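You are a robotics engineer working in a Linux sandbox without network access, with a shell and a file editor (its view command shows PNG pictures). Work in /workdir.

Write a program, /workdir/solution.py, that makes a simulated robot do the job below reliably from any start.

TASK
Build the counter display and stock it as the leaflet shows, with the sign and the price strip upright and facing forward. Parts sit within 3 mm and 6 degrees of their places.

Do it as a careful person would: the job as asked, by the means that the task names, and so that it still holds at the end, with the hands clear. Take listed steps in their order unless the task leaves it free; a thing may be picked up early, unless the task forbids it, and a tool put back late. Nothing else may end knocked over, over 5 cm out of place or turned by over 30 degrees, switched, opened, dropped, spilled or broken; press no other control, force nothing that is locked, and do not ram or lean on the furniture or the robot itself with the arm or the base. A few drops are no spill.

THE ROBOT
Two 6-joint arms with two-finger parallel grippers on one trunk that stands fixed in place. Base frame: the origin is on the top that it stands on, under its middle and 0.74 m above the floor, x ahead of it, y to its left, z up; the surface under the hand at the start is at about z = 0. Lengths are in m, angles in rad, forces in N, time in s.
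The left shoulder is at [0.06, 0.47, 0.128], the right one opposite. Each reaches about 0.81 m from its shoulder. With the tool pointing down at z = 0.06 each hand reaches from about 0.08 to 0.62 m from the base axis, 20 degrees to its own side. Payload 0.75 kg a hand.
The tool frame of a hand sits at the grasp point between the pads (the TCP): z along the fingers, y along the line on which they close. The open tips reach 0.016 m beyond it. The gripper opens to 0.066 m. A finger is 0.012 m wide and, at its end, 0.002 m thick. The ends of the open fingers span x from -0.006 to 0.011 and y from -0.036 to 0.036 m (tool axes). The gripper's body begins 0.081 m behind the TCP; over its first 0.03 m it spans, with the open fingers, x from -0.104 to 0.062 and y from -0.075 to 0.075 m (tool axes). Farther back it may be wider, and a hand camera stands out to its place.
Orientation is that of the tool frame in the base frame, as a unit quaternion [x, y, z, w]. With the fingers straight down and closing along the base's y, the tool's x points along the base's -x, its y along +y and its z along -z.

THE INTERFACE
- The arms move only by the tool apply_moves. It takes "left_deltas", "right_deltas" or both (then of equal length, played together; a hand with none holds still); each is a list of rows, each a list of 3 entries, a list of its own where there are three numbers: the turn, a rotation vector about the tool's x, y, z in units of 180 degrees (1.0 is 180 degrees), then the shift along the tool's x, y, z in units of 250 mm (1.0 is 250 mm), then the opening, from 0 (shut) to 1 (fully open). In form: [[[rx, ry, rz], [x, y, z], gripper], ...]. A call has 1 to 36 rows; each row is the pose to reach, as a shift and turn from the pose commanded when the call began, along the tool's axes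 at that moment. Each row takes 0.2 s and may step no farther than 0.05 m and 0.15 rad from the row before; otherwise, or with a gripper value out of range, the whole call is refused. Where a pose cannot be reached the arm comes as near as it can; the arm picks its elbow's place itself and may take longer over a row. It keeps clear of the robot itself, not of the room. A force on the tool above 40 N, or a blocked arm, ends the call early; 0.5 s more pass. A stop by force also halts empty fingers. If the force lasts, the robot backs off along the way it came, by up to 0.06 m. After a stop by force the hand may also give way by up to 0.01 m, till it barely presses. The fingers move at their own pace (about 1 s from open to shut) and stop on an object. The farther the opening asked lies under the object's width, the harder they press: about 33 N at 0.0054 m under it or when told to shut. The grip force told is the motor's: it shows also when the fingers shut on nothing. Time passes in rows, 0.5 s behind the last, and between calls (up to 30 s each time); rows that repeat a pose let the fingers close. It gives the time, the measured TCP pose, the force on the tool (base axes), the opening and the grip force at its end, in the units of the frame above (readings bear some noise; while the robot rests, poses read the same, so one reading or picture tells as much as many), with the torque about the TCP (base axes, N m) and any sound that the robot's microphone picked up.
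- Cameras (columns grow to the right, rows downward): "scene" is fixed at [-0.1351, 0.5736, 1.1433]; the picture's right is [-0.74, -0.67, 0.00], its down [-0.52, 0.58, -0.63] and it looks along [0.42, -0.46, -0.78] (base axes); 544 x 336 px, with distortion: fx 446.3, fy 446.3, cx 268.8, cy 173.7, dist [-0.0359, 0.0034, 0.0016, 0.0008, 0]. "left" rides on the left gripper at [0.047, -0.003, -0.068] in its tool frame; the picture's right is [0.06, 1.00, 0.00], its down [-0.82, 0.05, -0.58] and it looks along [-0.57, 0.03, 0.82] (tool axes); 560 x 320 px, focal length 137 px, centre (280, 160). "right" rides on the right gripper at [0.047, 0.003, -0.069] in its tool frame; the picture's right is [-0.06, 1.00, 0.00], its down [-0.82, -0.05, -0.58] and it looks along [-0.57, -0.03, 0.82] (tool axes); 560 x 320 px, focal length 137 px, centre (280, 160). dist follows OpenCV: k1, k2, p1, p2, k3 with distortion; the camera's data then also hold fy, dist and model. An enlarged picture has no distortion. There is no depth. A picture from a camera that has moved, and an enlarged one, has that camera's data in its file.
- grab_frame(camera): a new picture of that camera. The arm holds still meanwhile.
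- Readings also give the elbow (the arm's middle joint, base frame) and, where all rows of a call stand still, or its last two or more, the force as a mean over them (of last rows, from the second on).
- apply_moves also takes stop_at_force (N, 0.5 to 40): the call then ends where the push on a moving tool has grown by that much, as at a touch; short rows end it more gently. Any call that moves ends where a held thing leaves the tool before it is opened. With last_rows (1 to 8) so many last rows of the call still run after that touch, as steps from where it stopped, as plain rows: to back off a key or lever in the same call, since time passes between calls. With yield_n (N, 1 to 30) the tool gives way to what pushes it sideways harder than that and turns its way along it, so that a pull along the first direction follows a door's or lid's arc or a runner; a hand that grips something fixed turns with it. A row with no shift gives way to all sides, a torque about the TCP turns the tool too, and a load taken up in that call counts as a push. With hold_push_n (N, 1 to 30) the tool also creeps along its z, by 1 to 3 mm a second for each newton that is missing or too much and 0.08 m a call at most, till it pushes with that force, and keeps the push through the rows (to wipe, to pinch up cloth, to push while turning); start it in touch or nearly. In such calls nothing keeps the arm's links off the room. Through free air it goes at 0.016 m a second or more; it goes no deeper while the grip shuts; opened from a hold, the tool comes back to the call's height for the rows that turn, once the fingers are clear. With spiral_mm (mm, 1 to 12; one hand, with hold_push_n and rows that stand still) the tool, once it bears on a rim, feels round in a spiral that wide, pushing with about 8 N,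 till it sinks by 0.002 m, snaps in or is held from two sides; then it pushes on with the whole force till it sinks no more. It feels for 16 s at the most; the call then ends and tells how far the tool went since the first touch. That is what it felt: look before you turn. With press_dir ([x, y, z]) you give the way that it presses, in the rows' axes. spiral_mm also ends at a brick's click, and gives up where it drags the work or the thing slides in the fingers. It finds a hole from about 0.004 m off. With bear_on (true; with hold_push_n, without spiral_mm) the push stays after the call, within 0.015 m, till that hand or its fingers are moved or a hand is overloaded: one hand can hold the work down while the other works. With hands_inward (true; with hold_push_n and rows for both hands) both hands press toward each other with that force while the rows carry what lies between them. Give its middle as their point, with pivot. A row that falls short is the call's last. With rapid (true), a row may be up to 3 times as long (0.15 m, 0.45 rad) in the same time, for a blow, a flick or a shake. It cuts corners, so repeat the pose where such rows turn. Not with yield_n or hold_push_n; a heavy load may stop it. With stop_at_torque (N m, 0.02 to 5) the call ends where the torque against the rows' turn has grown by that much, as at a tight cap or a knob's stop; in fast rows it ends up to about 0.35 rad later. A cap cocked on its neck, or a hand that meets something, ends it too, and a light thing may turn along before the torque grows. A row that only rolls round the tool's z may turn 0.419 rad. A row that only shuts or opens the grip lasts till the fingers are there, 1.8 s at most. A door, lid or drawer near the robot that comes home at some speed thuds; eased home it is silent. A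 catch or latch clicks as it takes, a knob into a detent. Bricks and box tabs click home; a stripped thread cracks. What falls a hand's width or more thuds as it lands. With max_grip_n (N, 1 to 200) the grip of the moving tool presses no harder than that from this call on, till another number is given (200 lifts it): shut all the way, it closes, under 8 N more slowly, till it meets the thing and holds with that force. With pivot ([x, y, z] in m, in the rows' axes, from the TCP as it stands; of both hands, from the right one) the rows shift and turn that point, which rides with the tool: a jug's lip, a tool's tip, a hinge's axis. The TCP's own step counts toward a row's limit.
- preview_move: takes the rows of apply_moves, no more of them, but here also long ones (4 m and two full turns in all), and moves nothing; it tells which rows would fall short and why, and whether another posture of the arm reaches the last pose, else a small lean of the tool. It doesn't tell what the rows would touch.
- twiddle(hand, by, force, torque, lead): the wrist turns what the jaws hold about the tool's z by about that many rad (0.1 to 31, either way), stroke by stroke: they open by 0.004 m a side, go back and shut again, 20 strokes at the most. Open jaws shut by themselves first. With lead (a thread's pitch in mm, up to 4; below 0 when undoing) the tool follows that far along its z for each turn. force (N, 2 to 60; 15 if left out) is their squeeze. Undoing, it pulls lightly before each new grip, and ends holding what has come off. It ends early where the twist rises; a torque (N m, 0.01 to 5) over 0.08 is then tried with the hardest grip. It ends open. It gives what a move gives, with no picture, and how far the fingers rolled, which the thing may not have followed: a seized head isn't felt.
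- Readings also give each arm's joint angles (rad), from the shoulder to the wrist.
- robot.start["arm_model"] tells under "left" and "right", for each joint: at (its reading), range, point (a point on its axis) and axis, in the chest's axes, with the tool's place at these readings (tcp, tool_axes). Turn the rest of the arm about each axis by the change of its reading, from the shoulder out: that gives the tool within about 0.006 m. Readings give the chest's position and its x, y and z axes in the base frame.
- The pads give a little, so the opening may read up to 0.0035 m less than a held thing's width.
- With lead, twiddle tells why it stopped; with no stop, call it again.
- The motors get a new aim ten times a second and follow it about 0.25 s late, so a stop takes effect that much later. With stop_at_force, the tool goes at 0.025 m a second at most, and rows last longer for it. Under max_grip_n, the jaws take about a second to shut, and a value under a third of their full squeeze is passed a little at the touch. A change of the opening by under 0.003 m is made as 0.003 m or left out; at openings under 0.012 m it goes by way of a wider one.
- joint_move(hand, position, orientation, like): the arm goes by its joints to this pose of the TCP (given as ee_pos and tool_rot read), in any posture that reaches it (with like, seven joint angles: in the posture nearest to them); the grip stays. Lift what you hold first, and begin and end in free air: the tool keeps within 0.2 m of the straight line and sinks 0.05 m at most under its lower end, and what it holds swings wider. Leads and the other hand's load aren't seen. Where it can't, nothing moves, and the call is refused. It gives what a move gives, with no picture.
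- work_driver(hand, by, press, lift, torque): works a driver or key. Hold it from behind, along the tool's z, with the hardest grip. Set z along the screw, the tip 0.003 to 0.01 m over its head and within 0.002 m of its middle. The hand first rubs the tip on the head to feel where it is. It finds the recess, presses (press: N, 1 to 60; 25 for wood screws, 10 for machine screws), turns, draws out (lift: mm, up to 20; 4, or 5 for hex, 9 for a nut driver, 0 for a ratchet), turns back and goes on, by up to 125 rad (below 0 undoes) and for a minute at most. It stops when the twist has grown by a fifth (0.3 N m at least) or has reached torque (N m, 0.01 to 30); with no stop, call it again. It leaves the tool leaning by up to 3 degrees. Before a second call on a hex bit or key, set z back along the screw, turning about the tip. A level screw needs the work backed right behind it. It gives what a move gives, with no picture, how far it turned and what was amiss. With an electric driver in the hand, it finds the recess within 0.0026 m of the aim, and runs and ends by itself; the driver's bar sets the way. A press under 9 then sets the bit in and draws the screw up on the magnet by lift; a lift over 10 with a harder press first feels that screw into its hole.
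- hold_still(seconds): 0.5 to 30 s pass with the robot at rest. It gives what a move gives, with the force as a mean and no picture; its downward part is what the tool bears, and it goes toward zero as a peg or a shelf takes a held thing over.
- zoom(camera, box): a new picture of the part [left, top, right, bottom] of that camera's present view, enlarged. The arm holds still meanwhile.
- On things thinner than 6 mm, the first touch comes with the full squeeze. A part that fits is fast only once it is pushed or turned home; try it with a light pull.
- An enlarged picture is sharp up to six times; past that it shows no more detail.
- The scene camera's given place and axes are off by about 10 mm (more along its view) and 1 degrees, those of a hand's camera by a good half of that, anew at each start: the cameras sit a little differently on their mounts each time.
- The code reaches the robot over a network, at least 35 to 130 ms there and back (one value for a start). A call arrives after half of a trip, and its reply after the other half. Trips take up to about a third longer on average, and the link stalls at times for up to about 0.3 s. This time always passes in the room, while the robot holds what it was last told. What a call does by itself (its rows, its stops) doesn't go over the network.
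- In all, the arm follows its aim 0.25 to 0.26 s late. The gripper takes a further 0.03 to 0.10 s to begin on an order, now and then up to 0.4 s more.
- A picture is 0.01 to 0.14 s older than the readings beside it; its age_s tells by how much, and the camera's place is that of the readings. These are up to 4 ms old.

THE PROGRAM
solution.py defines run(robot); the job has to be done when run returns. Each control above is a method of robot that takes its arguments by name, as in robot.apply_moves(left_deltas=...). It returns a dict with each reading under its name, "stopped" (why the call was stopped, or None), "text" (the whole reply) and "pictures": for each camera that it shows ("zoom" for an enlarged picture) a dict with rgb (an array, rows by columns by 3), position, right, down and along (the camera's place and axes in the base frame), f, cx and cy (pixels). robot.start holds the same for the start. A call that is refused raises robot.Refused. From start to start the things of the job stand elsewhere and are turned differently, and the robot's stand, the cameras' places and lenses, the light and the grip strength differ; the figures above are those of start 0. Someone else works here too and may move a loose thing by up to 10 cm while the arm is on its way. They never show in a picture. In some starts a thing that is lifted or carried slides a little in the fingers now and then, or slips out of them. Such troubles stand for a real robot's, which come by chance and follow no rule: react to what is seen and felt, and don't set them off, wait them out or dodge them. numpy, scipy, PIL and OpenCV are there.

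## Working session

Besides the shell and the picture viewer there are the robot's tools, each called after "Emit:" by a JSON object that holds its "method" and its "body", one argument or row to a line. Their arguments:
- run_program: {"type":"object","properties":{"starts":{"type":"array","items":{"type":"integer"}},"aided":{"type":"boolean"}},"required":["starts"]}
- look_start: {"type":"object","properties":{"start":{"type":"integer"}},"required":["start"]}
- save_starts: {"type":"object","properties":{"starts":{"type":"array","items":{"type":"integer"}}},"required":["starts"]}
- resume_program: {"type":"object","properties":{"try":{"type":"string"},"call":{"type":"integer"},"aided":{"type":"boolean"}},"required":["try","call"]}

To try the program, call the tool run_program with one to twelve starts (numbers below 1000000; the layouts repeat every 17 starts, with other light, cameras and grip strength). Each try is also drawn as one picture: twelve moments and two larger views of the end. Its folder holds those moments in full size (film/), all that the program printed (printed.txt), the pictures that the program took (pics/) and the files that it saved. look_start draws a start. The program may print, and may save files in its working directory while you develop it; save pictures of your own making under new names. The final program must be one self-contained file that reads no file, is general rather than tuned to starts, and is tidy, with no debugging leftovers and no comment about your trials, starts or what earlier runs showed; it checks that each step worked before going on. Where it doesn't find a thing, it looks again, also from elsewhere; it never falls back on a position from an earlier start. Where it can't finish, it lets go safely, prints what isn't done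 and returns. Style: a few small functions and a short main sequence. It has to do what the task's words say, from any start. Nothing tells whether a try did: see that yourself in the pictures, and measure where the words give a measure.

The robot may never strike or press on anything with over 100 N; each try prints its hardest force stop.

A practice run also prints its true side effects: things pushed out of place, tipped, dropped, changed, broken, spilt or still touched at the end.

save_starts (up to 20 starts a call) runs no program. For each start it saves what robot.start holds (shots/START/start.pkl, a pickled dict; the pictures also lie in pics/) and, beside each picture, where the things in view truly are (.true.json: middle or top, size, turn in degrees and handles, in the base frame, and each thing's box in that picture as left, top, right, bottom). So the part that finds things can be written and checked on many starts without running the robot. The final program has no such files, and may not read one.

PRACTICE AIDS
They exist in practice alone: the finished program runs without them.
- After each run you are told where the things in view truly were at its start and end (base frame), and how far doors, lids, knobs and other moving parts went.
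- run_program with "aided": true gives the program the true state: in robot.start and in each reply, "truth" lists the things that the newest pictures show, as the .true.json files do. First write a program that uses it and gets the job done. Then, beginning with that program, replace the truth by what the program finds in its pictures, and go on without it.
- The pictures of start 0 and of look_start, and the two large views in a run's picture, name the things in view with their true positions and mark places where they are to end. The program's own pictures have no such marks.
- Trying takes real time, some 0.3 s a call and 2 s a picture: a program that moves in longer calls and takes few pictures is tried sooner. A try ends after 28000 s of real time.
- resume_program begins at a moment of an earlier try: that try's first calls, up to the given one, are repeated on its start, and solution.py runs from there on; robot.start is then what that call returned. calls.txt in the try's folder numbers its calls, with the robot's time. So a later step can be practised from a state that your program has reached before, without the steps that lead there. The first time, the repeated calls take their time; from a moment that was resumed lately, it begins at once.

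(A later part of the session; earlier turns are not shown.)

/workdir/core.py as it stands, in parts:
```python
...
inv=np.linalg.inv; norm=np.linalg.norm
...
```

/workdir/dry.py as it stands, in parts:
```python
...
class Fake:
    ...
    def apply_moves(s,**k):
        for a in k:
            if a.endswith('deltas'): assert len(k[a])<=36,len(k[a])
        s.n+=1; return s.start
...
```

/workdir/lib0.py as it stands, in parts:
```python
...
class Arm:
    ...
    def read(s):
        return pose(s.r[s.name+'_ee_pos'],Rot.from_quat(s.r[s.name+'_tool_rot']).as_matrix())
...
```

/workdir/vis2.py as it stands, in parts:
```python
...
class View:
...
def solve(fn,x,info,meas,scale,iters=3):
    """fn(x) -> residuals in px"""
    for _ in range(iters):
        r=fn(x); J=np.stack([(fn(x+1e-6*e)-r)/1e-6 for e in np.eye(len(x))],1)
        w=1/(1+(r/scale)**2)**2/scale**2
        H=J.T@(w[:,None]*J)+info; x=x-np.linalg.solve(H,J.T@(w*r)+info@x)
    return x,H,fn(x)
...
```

View /workdir/tmp/a.png

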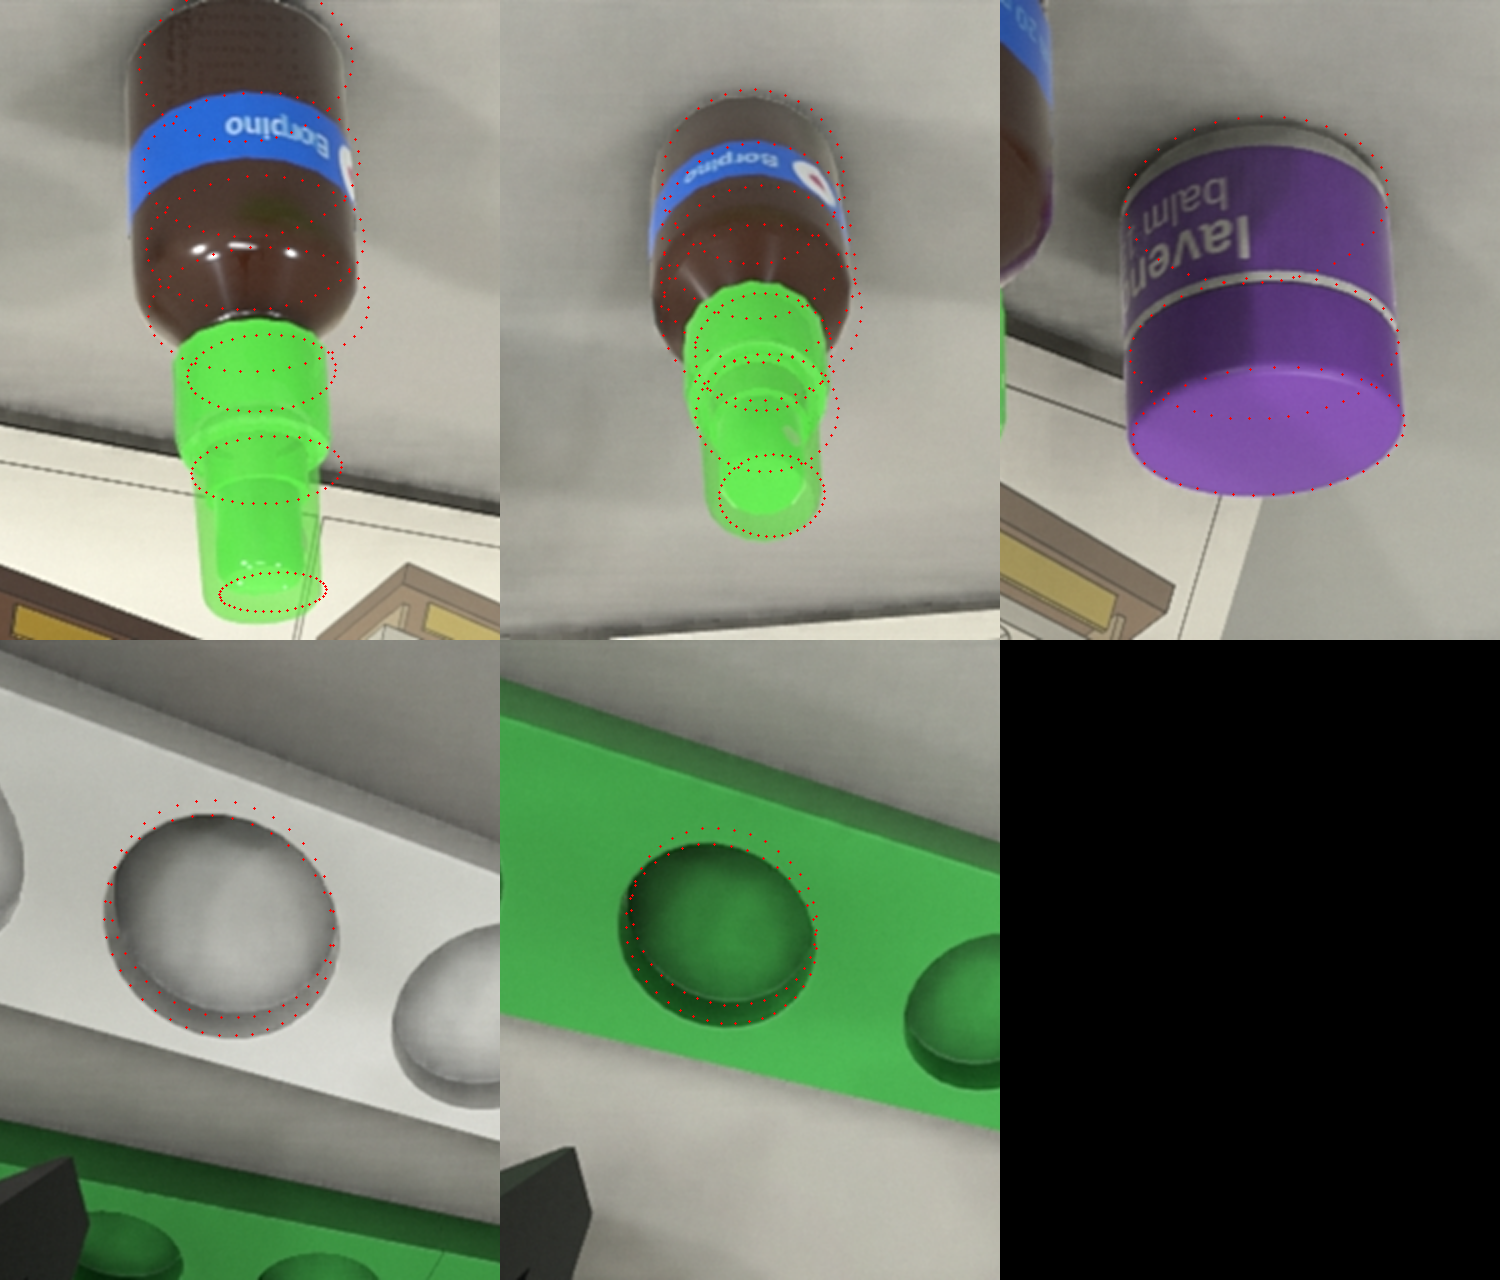

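```bash
cd /workdir && df -h . | tail -1 && free -g | head -2
cat > tmp/col.py <<'E'
exec(open('core.py').read()+open('vis2.py').read())
np.set_printoptions(precision=2,suppress=True,linewidth=200)
L=[e for e in pickle.load(open('runs/009_start13/log.pkl','rb')) if e['kind']=='pic']
def st(i,x0,y0,x1,y1,name):
    v=View(L[i]['pic'],np.array([.005,-.059,5.27])); f=v.feat[y0:y1,x0:x1].reshape(-1,3); print(name,np.median(f,0),f.std(0), 'hue %.0f'%np.degrees(np.arctan2(*np.median(f,0)[1::-1])))
st(8,240,10,300,35,'bottle'); st(8,235,90,260,115,'bottle'); st(10,255,60,290,68,'bottle top'); st(10,240,130,250,150,'shoulder'); st(8,222,65,250,85,'label'); st(8,250,170,300,200,'collar'); st(10,255,148,295,165,'collar'); st(8,262,255,295,285,'cap')
st(18,250,200,320,235,'purple top'); st(18,230,160,250,180,'purple side'); st(18,300,90,330,130,'purple side'); st(10,30,240,100,280,'teal top')
st(12,280,100,300,130,'white'); st(12,190,130,230,160,'white well'); st(12,400,20,500,60,'table'); st(15,120,80,150,130,'green'); st(15,190,130,230,160,'green well'); st(15,300,70,320,76,'green side')
st(8,350,240,420,270,'leaflet')
E
python3 - < tmp/col.py
```

```text
/dev/vda        252G  1.5G   80G   2% /
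               total        used        free      shared  buff/cache   available
Mem:               3           0           3           0           0           3
bottle [ 0.18 -0.05 -1.15] [0.03 0.01 0.04] hue -16
bottle [ 0.25 -0.09 -1.1 ] [0.01 0.02 0.02] hue -19
bottle top [ 0.09 -0.03 -0.87] [0.01 0.01 0.03] hue -17
shoulder [ 0.21 -0.06 -0.86] [0.05 0.04 0.16] hue -17
label [-0.84  0.74 -0.62] [0.13 0.04 0.04] hue 139
collar [-0.83 -0.95 -0.43] [0.03 0.03 0.04] hue -131
collar [-0.81 -0.94 -0.53] [0.03 0.03 0.04] hue -131
cap [-0.82 -0.93 -0.42] [0.05 0.07 0.06] hue -131
purple top [ 0.42  0.75 -0.44] [0.02 0.02 0.02] hue 61
purple side [ 0.37  0.68 -1.24] [0.03 0.05 0.02] hue 61
purple side [ 0.38  0.72 -0.76] [0.01 0.02 0.03] hue 62
teal top [-1.01  0.06 -0.56] [0.05 0.   0.01] hue 177
white [-0.01  0.02  0.02] [0.   0.   0.01] hue 120
white well [-0.01  0.02 -0.11] [0.   0.   0.05] hue 119
table [-0.    0.   -0.24] [0.   0.   0.03] hue 117
green [-0.85 -0.7  -0.71] [0.01 0.01 0.01] hue -140
green well [-0.86 -0.71 -0.92] [0.01 0.01 0.05] hue -140
green side [-0.02 -0.02 -0.36] [0.   0.   0.02] hue -138
leaflet [ 0.01 -0.02 -0.18] [0.01 0.02 0.41] hue -65
```

```bash
mkdir -p /workdir/src && cd /workdir && cat > src/1_geometry.py <<'E'
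"""Builds and stocks the counter display with two arms."""
import itertools

import cv2
import numpy as np
from numpy.linalg import inv, norm
from scipy.optimize import least_squares
from scipy.spatial import ConvexHull
from scipy.spatial.distance import cdist
from scipy.spatial.transform import Rotation

MM, DEG = 1e-3, np.pi / 180
RANDOM = np.random.default_rng(0)


class Trouble(Exception):
    """A step did not work."""


# ---------------------------------------------------------------- poses (4 x 4 matrices)

def pose(place=(0, 0, 0), turn=np.eye(3)):
    T = np.eye(4)
    T[:3, :3], T[:3, 3] = turn, place
    return T


def apply(T, points):
    return np.asarray(points, float) @ T[:3, :3].T + T[:3, 3]


def twist(x):
    return pose(x[:3], cv2.Rodrigues(np.array(x[3:], float))[0])


def untwist(T):
    return np.r_[T[:3, 3], Rotation.from_matrix(T[:3, :3]).as_rotvec()]


def rx(a):
    return np.array([[1, 0, 0], [0, np.cos(a), -np.sin(a)], [0, np.sin(a), np.cos(a)]])


def ry(a):
    return np.array([[np.cos(a), 0, np.sin(a)], [0, 1, 0], [-np.sin(a), 0, np.cos(a)]])


def rz(a):
    return np.array([[np.cos(a), -np.sin(a), 0], [np.sin(a), np.cos(a), 0], [0, 0, 1]])


def lean(azimuth, tilt, roll=0):
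    """Tool axes whose fingers point `tilt` degrees off straight down, toward `azimuth`."""
    return rz(azimuth * DEG) @ ry(np.pi - tilt * DEG) @ rz(roll * DEG)


def raised(T, height):
    return pose((0, 0, height)) @ T


def spread(shift, turn):
    """Standard deviations of a pose, from mm and degrees."""
    return np.r_[np.ones(3) * shift * MM, np.ones(3) * turn * DEG]
E
cat > src/2_shapes.py <<'E'


# ---------------------------------------------------------------- shapes of the things (mm)

def box(x0, x1, y0, y1, z0, z1, colour, hollow=False):
    ring = [(x0, y0), (x1, y0), (x1, y1), (x0, y1)]
    return [(*p, z0) for p in ring], [(*p, z1) for p in ring], colour, hollow


def drum(r0, r1, z0, z1, colour, hollow=False, y=0):
    angles = np.arange(28) * np.pi / 14
    low, high = ([(r * np.cos(a), y + r * np.sin(a), z) for a in angles] for r, z in ((r0, z0), (r1, z1)))
    return low, high, colour, hollow


class Shape:
    """Convex parts of one colour each, and points with tangents along their edges. The origin is the foot."""

    def __init__(self, *parts, pitch=4):
        self.parts, points, tangents = [], [], []
        for low, high, colour, hollow in parts:
            low, high = np.array(low) * MM, np.array(high) * MM
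            planes = np.unique(ConvexHull(np.vstack([low, high])).equations.round(6), axis=0)
            self.parts.append((planes, colour, hollow))
            edges = [(high, np.roll(high, 1, 0))] + [(low, high), (low, np.roll(low, 1, 0))] * (not hollow)
            for a, b in itertools.chain(*(zip(*ends) for ends in edges)):
                count = max(1, round(norm(b - a) / (pitch * MM)))
                points += [a + (b - a) * (k + 0.5) / count for k in range(count)]
                tangents += [(b - a) / norm(b - a)] * count
        self.points, self.tangents = np.array(points), np.array(tangents)
        self.centre = (self.points.min(0) + self.points.max(0)) / 2
        self.radius = norm(self.points - self.centre, axis=1).max() + 3 * MM


WELLS = (75, 25, -25, -75)


def board_shape(colour, well):
    return Shape(box(-24, 24, -121, 121, 0, 14, colour),
                 *[box(-11, 11, y - 3.6, y + 3.6, 1, 14.05, colour, True) for y in (-105, 105)],
                 *[drum(well, well, 6, 14.05, colour, True, y) for y in WELLS])


def jar_shape(colour):
    return Shape(drum(17.8, 17.8, 0, 3.5, None), drum(18, 18, 3.5, 33.7, colour), pitch=2.5)


PLINTH = Shape(box(-76, 76, -125, 125, 0, 20, 'brown'), box(-66.55, -61.45, -91, 91, 6, 20.05, 'brown', True),
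               *[box(-30.6, 60.6, y - 3.6, y + 3.6, 6, 20.05, 'brown', True) for y in (-105, 105)])
SIDE = Shape(*[box(x0, x1, -3, 3, z0, z1, 'wood') for x0, x1, z0, z1 in (
    (-45, 45, 0, 20), (-65, 57, 14, 36), (-50, -30, 30, 49), (-15, 57, 30, 76), (0, 20, 70, 89),
    (36, 57, 70, 104), (36, 43.5, 100, 144), (48.5, 57, 100, 144))], pitch=3)
SIGN = Shape(box(-2, 2, -115, 115, 0, 85, 'blue'))
STRIP = Shape(box(-2, 2, -90, 90, 0, 36, 'yellow'), pitch=3)
SPRAY = Shape(drum(15, 15, 0, 36.5, 'bottle'), drum(15.1, 15.1, 16, 26, 'blue'), drum(15, 8, 36.5, 44, None),
              drum(10.5, 10.5, 45, 58, 'lime'), drum(8, 7.7, 58, 78, None), pitch=2.5)
RACK = Shape(box(-110, 160, -135, 135, 0, 18, None), pitch=50)
LEAFLET = Shape(([(0, -210, 0), (193, -210, 0), (193, 210, 0), (0, 210, 0)],
                 [(153, -210, 265), (193, -210, 265), (193, 210, 265), (153, 210, 265)], None, False), pitch=50)


class Body:
    """Something with a pose, which may ride on another body or in a hand."""

    def __init__(self, T, shape=None, parent=None):
        self.shape = shape
        self.put(T, parent)

    @property
    def T(self):
        return self.local if self.parent is None else self.parent.T @ self.local

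    def put(self, T, parent=None):
        self.parent, self.local = parent, T if parent is None else inv(parent.T) @ T
E
cat > src/3_vision.py <<'E'


# ---------------------------------------------------------------- seeing

# hue (degrees) and its spread, least and most chroma, in white-balanced log colour
COLOURS = {'brown': (-39, 11, 0.2, 0.62), 'wood': (-60, 11, 0.18, 0.75), 'blue': (133, 18, 0.3, 9),
           'yellow': (-82, 11, 0.42, 9), 'green': (-141, 9, 0.4, 9), 'lime': (-131, 8, 0.45, 9),
           'orange': (-50, 11, 0.58, 9), 'red': (-3, 15, 0.5, 9), 'teal': (177, 15, 0.35, 9),
           'purple': (62, 18, 0.35, 9), 'bottle': (-17, 18, 0.07, 0.45)}


def soft(x):
    return 0.5 + 0.5 * np.tanh(x)


def log_colour(rgb):
    r, g, b = np.moveaxis(np.log(cv2.GaussianBlur(rgb.astype(np.float32), (0, 0), 0.6) + 4), -1, 0)
    return np.stack([r - g, b - g, (r + g + b) / 3], -1)


def table_colour(rgb):
    pixels = log_colour(rgb).reshape(-1, 3)
    grey = pixels[(norm(pixels[:, :2], axis=1) < 0.25) & (pixels[:, 2] > 4.3)]
    return np.median(grey[grey[:, 2] > np.percentile(grey[:, 2], 30)], 0)


def sample(image, uv):
    u, v = np.moveaxis((uv - 0.5).astype(np.float32), -1, 0)
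    return cv2.remap(image, u, v, cv2.INTER_LINEAR, borderMode=cv2.BORDER_REPLICATE)


def cast(bodies, camera, rays):
    """Where rays first meet the bodies: the depth, the colour, and whether that is a top face."""
    depth, colours, top = np.full(len(rays), np.inf), np.full(len(rays), '', object), np.zeros(len(rays), bool)
    for body in bodies:
        A = inv(body.T) @ camera
        eye, ways = A[:3, 3], rays @ A[:3, :3].T
        near = np.flatnonzero(norm(np.cross(body.shape.centre - eye, ways), axis=1) < body.shape.radius * norm(ways, axis=1))
        for planes, colour, hollow in body.shape.parts if len(near) else ():
            rate = ways[near] @ planes[:, :3].T + 1e-12
            t = -(planes[:, :3] @ eye + planes[:, 3]) / rate
            entries = np.where(rate < 0, t, 0)
            entry = entries.max(1)
            hit = (entry > 0) & (entry < np.where(rate < 0, np.inf, t).min(1)) & (entry < depth[near])
            depth[near[hit]], colours[near[hit]] = entry[hit], colour
            top[near[hit]] = (planes[entries[hit].argmax(1), 2] > 0.9) & (not hollow)
    return depth, colours, top


def hidden(eye, points, balls):
    """Which points lie behind one of the balls (x, y, z, radius)."""
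    length = norm(points - eye, axis=1, keepdims=True)
    to = balls[:, :3] - eye
    along = (points - eye) / length @ to.T
    return (((to ** 2).sum(1) - along ** 2 < (balls[:, 3] + 1.5 * MM) ** 2) & (along > 0) & (along < length)).any(1)


class View:
    """A picture, its camera (a body) and the balls that stand for the robot's parts in it."""

    def __init__(self, picture, camera, white, balls):
        self.rgb, self.camera, self.white, self.balls = picture['rgb'], camera, white, balls
        self.f, self.centre = picture['f'], np.array([picture['cx'], picture['cy']])
        self.size, self.maps = np.array(self.rgb.shape[1::-1]), {}

    def likeness(self, colour):
        """How much each pixel looks like that colour, from 0 to 1; 'light' gives the log brightness."""
        if colour not in self.maps:
            a, b, light = np.moveaxis(log_colour(self.rgb) - self.white, -1, 0)
            chroma = np.hypot(a, b)
            if colour == 'light':
                like = light
            elif colour == 'white':
                like = soft((0.13 - chroma) / 0.04) * np.clip((light + 0.9) / 0.6, 0, 1) * (0.5 + 0.5 * soft(light / 0.12))
            else:
                hue, width, least, most = COLOURS[colour]
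                off = (np.arctan2(b, a) / DEG - hue + 180) % 360 - 180
                like = soft((chroma / least - 1) * 4) * soft((1 - chroma / most) * 8) / (1 + (off / width) ** 4)
                like *= soft((-0.6 - light) / 0.2) if colour == 'bottle' else soft((light + 2.3) / 0.3)
            self.maps[colour] = like.astype(np.float32)
        return self.maps[colour]

    def project(self, points):
        """Pixels, depths and whether they are in the picture."""
        seen = apply(inv(self.camera.T), points)
        uv = self.centre + self.f * seen[..., :2] / np.maximum(seen[..., 2:], 1e-3)
        return uv, seen[..., 2], (seen[..., 2] > 0.02) & (uv > 3).all(-1) & (uv < self.size - 3).all(-1)

    def outline(self, body, bodies):
        """The body's edge points that should show, with their normals and what lies to either side."""
        points = apply(body.T, body.shape.points)
        uv, depth, shown = self.project(points)
        along = self.project(points + 1e-4 * body.shape.tangents @ body.T[:3, :3].T)[0] - uv
        shown &= norm(along, axis=1) > 0.25e-4 * self.f / np.maximum(depth, 1e-3)
        index = np.flatnonzero(shown)
        index = index[~hidden(self.camera.T[:3, 3], points[index], self.balls)]
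        uv, depth, along = uv[index], depth[index], along[index]
        normal = along[:, ::-1] * [-1, 1] / norm(along, axis=1, keepdims=True)
        beside = np.vstack([uv + step * normal for step in (-0.05, 0.05, -2, 2)])
        rays = np.c_[(beside - self.centre) / self.f, np.ones(len(beside))]
        far, colour, top = (x.reshape(4, -1) for x in cast(bodies, self.camera.T, rays))
        keep = (np.abs(np.minimum(far[0], far[1]) - depth) < 0.7 * MM) & ((colour[0] != colour[1]) | (top[0] != top[1]))
        keep &= (colour[:2] == colour[2:]).all(0) & (top[:2] == top[2:]).all(0) & (colour[:2] != None).all(0)
        return index[keep], uv[keep], normal[keep], colour[:2, keep], top[0, keep]

    def edges(self, body, bodies, reach):
        """Seeks each expected edge point within reach (m): the points found, their pixels and normals, the number sought."""
        index, uv, normal, colour, top = self.outline(body, bodies)
        if not len(index):
            return np.zeros((0, 3)), uv, normal, 0
        reach = np.clip(reach * self.f / np.median(self.project(apply(body.T, body.shape.points[index]))[1]), 1.5, 60)
        steps = np.arange(-reach - 3, reach + 3.01, 0.5)
        grid = uv[:, None] + steps[:, None] * normal[:, None]
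        rgb = self.rgb.astype(np.float32)
        profile = sum(sample(rgb, grid + k * normal[:, None, ::-1] * [1, -1]) for k in (-1, 0, 1)) / 3
        slope = norm(profile[:, 3:-1] + profile[:, 4:] - profile[:, 1:-3] - profile[:, :-4], axis=-1)[:, 2:-2] / 2
        side = sample(self.likeness('light'), grid) * ((colour[0] == colour[1]) * np.where(top, 3, -3))[:, None]
        for name in set(colour.ravel()) - {''}:
            side += sample(self.likeness(name), grid) * (1.0 * (colour[0] == name) - (colour[1] == name))[:, None]
        change = np.minimum(side[:, :-10] - side[:, 10:], 1)
        before, here, after, steps = slope[:, :-2], slope[:, 1:-1], slope[:, 2:], steps[5:-5]
        score = ((here >= before) & (here > after) & (here > 4) & (change > 0.2)) * change * np.sqrt(here)
        score *= np.exp(-(steps / reach) ** 2)
        rows = np.flatnonzero(score.max(1) > 0)
        best = rows, score[rows].argmax(1)
        offset = steps[best[1]] + 0.25 * (before - after)[best] / (before - 2 * here + after)[best]
        return body.shape.points[index[rows]], uv[rows] + offset[:, None] * normal[rows], normal[rows], len(index)


def fit(views, free, sought, bodies, reaches=(6, 4, 2.5, 1.5, 1)):
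    """Moves the free bodies and cameras (each with its spread) till the edges of the sought bodies lie on those
    in the pictures. Gives the share of each sought body's edges that was found, and the covariance."""
    block = {body: slice(6 * k, 6 * k + 6) for k, body in enumerate(free)}
    prior = np.diag(1 / np.concatenate(list(free.values())) ** 2)
    moved = np.zeros(len(prior))
    for reach in reaches:
        matches = [(view, body, *view.edges(body, bodies, reach * MM)) for view in views for body in sought]
        for _ in range(4):
            H, g, tally = prior.copy(), prior @ moved, {body: np.array([0, 8]) for body in sought}
            for view, body, points, pixels, normal, count in matches:
                points = apply(body.T, points)
                uv, depth, _ = view.project(points)
                miss = ((uv - pixels) * normal).sum(1)
                pull = np.c_[normal * view.f, -((uv - view.centre) * normal).sum(1)] / depth[:, None] @ view.camera.T[:3, :3].T
                J = np.zeros((len(miss), len(prior)))
                for owner, sign in ((view.camera, -1), (body, 1), (body.parent, 1)):
                    if owner in block:
                        own = sign * pull @ owner.T[:3, :3]
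                        J[:, block[owner]] = np.c_[own, np.cross(apply(inv(owner.T), points), own)]
                scale = np.maximum(0.6, reach * MM * view.f / depth / 3)
                weight = 1 / (scale * (1 + (miss / scale) ** 2)) ** 2
                H, g = H + J.T @ (weight[:, None] * J), g + J.T @ (weight * miss)
                tally[body] += (np.abs(miss) < 1.3 * scale).sum(), count
            step = -np.linalg.solve(H, g)
            moved += step
            for body in free:
                body.local = body.local @ twist(step[block[body]])
    return {body: found / count for body, (found, count) in tally.items()}, inv(H)
E
cat > src/4_arm.py <<'E'


# ---------------------------------------------------------------- the arms

UPPER_ARM, FOREARM, HAND, OPEN = np.array([0.05955, 0, 0.3]), 0.3, 0.1997, 0.066
LIMITS = np.array([[-2.9, -1.7, 0.55, -2.95, 0.35, -2.95], [2.9, 1.12, 2.95, 2.95, 2.08, 2.95]])
POLE = 0.185


def finger_balls():
    """Balls that fill one finger: x, y from its inner face, z, radius (mm)."""
    balls = []
    for z in (14.5, 11, 7, 2, -4, -11, -20, -31, -44, -60, -76):
        back = min(16 - z, 71)
        inner, outer, wide = 0.25 + 0.095 * back, 1.85 + 0.41 * back, 5 + 0.32 * back
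        radius = max(1.2, (outer - inner) / 2)
        balls += [(2.7 - 0.04 * back + x, outer - radius, z, radius) for x in np.linspace(radius - wide, wide - radius, 4)]
    return np.array(balls) * MM


FINGER = finger_balls()
GRIPPER = MM * np.array([(x, y, -106, 31) for x in (-18, 10) for y in (-54, -18, 18, 54)] + [
    (52, 0, -86, 24), (30, 0, -112, 28), (-96, 0, -123, 42), (-58, 0, -123, 36), (0, 0, -150, 48), (0, 0, -190, 48)])


def hand_balls(T, width):
    fingers = [(FINGER + [0, width / 2, 0, 0]) * [1, sign, 1, 1] for sign in (1, -1)]
    balls = np.vstack([*fingers, GRIPPER])
    return np.c_[apply(T, balls[:, :3]), balls[:, 3]]


def camera_pose(picture):
    U, _, V = np.linalg.svd(np.stack([picture['right'], picture['down'], picture['along']], 1))
    return pose(picture['position'], U @ V)


class Arm:
    """One arm: its geometry with the errors found by calibration, and moves that allow for the joints' friction."""

    def __init__(self, robot, name):
        self.robot, self.name, self.sign = robot, name, 1 if name == 'right' else -1
        model, picture = robot.start['arm_model'][name], robot.start['pictures'][name]
        self.shoulder = np.array(model['point'][1]) + robot.start['chest position']
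        self.mount = inv(self.forward(np.delete(model['at'], 2))) @ camera_pose(picture)
        self.white, self.focal = table_colour(picture['rgb'][:160]), picture['f']
        self.lag = np.array([[-1, -2, -3, -2, 0, -2], [1, 30, 9, 2, 4, 2]]) * 1e-3
        self.sightings, self.opening, self.in_step = [], OPEN, False
        self.set_errors(np.zeros(18))
        self.read(robot.start)
        self.aim = self.q.copy()

    def set_errors(self, errors):
        self.errors, self.offsets = errors, errors[:6]
        self.base, self.eye = twist(errors[6:12]), self.mount @ twist(errors[12:])

    def forward(self, q):
        swing = rz(self.sign * q[0])
        forearm = swing @ ry(q[1] + q[2])
        R = forearm @ rz(self.sign * q[3]) @ ry(q[4]) @ rz(self.sign * q[5])
        return pose(self.shoulder + swing @ ry(q[1]) @ UPPER_ARM + FOREARM * forearm[:, 2] + HAND * R[:, 2], R)

    def tool(self, q):
        return self.base @ self.forward(q + self.offsets)

    @property
    def T(self):
        return self.tool(self.q)

    def joints(self, T):
        """The joint readings at which the tool truly has this pose; the elbow straightens if it is too far."""
        T = inv(self.base) @ T
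        wrist, upper = T[:3, 3] - HAND * T[:3, 2] - self.shoulder, norm(UPPER_ARM)
        swing, crook = np.arctan2(wrist[1], wrist[0]), np.arctan2(UPPER_ARM[0], UPPER_ARM[2])
        bend = np.arccos(np.clip((wrist @ wrist - upper ** 2 - FOREARM ** 2) / (2 * upper * FOREARM), -1, 1))
        lift = np.arctan2(norm(wrist[:2]), wrist[2]) - np.arctan2(FOREARM * np.sin(bend), upper + FOREARM * np.cos(bend))
        M = (rz(swing) @ ry(lift + bend)).T @ T[:3, :3]
        return np.array([self.sign * swing, lift - crook, bend + crook, self.sign * np.arctan2(M[1, 2], M[0, 2]),
                         np.arccos(np.clip(M[2, 2], -1, 1)), self.sign * np.arctan2(M[2, 1], -M[2, 0])]) - self.offsets

    def allows(self, q):
        """Whether the joints are within their ranges and the arm clear of the robot's pole."""
        T = self.tool(q)
        axis = T[:2, 3] - np.outer((0.1, 0.15, 0.2), T[:2, 2])
        return (q > LIMITS[0]).all() and (q < LIMITS[1]).all() and norm(axis, axis=1).min() > POLE

    def balls(self, q, width):
        T = self.tool(q)
        elbow = self.shoulder + rz(self.sign * q[0]) @ ry(q[1]) @ UPPER_ARM
        links = np.vstack([np.linspace(T[:3, 3] - HAND * T[:3, 2], elbow, 7), np.linspace(elbow, self.shoulder, 6)])
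        return np.vstack([hand_balls(T, width), np.c_[links, np.full(len(links), 0.048)]])

    def refined(self, q, T, turn_error):
        """The rounded joint readings, made finer by a tool pose that was read with them."""
        def gap(q):
            return untwist(inv(T) @ self.forward(q)) / spread(0.1, turn_error)
        J = np.stack([(gap(q + 1e-6 * e) - gap(q)) / 1e-6 for e in np.eye(6)], 1)
        return q - np.linalg.solve(J.T @ J + np.eye(6) / 5e-4 ** 2, J.T @ gap(q))

    def read(self, reply):
        T = pose(reply[self.name + '_ee_pos'], Rotation.from_quat(reply[self.name + '_tool_rot']).as_matrix())
        self.q = self.refined(np.delete(reply[self.name + '_joint angles'], 2), T, 0.06)
        self.width = reply[self.name + '_grip_width']

    def get_in_step(self):
        """Makes the robot's commanded pose the one that is reckoned with here (in free air only)."""
        T = self.forward(self.aim)
        try:
            self.read(self.robot.joint_move(hand=self.name, position=T[:3, 3].tolist(), like=np.insert(self.aim, 2, 0).tolist(),
                                            orientation=Rotation.from_matrix(T[:3, :3]).as_quat().tolist()))
            self.in_step = True
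        except self.robot.Refused:
            pass

    def send(self, aims, **options):
        for first in range(0, len(aims), 36):
            part, back = aims[first:first + 36], inv(self.forward(self.aim))
            steps = [untwist(back @ self.forward(q)) for q in part]
            rows = [[(x[3:] / np.pi).tolist(), (x[:3] / 0.25).tolist(), self.opening / OPEN] for x in steps]
            reply = self.robot.apply_moves(**{self.name + '_deltas': rows}, **options)
            self.read(reply)
            self.aim = part[-1]
            if reply['stopped'] or 'out of reach' in reply['text']:
                self.aim, self.in_step = self.q - self.lag.mean(0), False
                raise Trouble(f'the {self.name} arm was stopped: {reply["stopped"] or "out of reach"}')

    def follow(self, path, free=True):
        """Goes through these joint readings, aiming past each by what the joints trail; learns that in free air."""
        aims, at, aim, way, run = [], self.q, self.aim, np.zeros(6), np.zeros(6)
        for q in path:
            moves, sign = np.abs(q - at) > 6e-4, np.sign(q - at)
            run = np.where(moves, run * (sign == way) + np.abs(q - at), run)
            aim = np.where(moves, q - np.where(sign > 0, *self.lag), aim)
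            at, way = np.where(moves, q, at), np.where(moves, sign, way)
            aims.append(aim)
        self.send(aims + aims[-1:])
        for j in np.flatnonzero(run > 0.008) if free else ():
            back = int(way[j] < 0)
            self.lag[back, j] += (0.5 if j in (1, 2) else 0.2) * (self.q[j] - self.aim[j] - self.lag[back, j])

    def line(self, A, B, step=0.02):
        x = untwist(inv(A) @ B)
        count = int(max(norm(x[:3]) / step, norm(x[3:]) / 0.08)) + 1
        return [self.joints(A @ twist(x * (k + 1) / count)) for k in range(count)]

    def swing(self, a, b, step=0.028):
        """The straight way between two postures, in even steps of the tool."""
        share = np.linspace(0, 1, 13)
        tools = [self.forward(a + (b - a) * s) for s in share]
        moves = [untwist(inv(A) @ B) for A, B in zip(tools, tools[1:])]
        length = np.cumsum([0] + [max(norm(x[:3]) / step, norm(x[3:]) / 0.09, 1e-6) for x in moves])
        return [a + (b - a) * s for s in np.interp(np.linspace(0, length[-1], int(length[-1]) + 2)[1:], length, share)]

    def go(self, T, step=0.02, free=True):
        self.follow(self.line(self.T, T, step), free)

    def jaws(self, opening):
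        self.opening = float(np.clip(opening, 0, OPEN))
        self.send([self.aim])

    def calibrate(self):
        """Fits the joints' offsets, the arm's base and the camera's mount to the camera poses that were seen."""
        prior = np.r_[np.full(6, 0.03), spread(8, 0.6), spread(np.array([7, 7, 12]), 0.6)]

        def misses(errors):
            self.set_errors(errors)
            return np.concatenate([errors / prior] + [W @ untwist(inv(self.tool(q) @ self.eye) @ T) for q, T, W in self.sightings])
        self.set_errors(least_squares(misses, self.errors, x_scale=prior, loss='soft_l1', f_scale=2).x)
E
python3 - <<'E'
import pickle
s=pickle.load(open('/workdir/shots/13/start.pkl','rb')); print({k:(v if k not in('pictures','arm_model','text') else '...') for k,v in s.items()})
L=pickle.load(open('/workdir/runs/009_start13/log.pkl','rb'))
print([ (e['pic']['rgb'].shape,e['pic']['f'],e['pic']['cx']) for e in L if e['kind']=='pic'][6:10]); print([e for e in L if e['kind']=='move'][-1]['r'].keys())
E
```

```text
{'stopped': None, 'text': '...', 't': 0.0, 'left_ee_pos': [0.2777, 0.0854, 0.2762], 'left_tool_rot': [0.0, 1.0, 0.006, -0.003], 'left_ft_force': [-0.5, -0.6, -0.1], 'left_torque': [-0.02, 0.02, -0.02], 'left_grip_width': 0.0661, 'left_gripper_force': 0.0, 'left_joint angles': [1.056, 0.342, 0.0, 0.939, 0.0, 1.873, 1.054], 'left_elbow': [0.1371, 0.3329, 0.3909], 'right_ee_pos': [0.3122, -0.1682, 0.251], 'right_tool_rot': [-0.002, 1.0, -0.004, -0.003], 'right_ft_force': [-0.2, -0.1, 0.0], 'right_torque': [-0.01, 0.01, 0.01], 'right_grip_width': 0.0661, 'right_gripper_force': 0.1, 'right_joint angles': [0.874, 0.127, 0.0, 1.335, 0.0, 1.691, 0.871], 'right_elbow': [0.122, -0.395, 0.4179], 'chest position': [0.0002, -0.0002, 0.128], 'chest axes': [[1.0, 0.0004,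 0.0], [-0.0004, 1.0, 0.0], [0.0, 0.0, 1.0]], 'pictures': '...', 'arm_model': '...'}
[((320, 560, 3), 137.3, 280.0), ((320, 560, 3), 137.3, 280.0), ((320, 560, 3), 686.6, 269.0), ((320, 560, 3), 137.3, 280.0)]
dict_keys(['stopped', 't', 'left_ee_pos', 'left_tool_rot', 'left_ft_force', 'left_torque', 'left_grip_width', 'left_gripper_force', 'left_joint angles', 'left_elbow', 'right_ee_pos', 'right_tool_rot', 'right_ft_force', 'right_torque', 'right_grip_width', 'right_gripper_force', 'right_joint angles', 'right_elbow', "right joints allow a turn about the tool's z of", 'chest position', 'chest axes', 'truth'])
```

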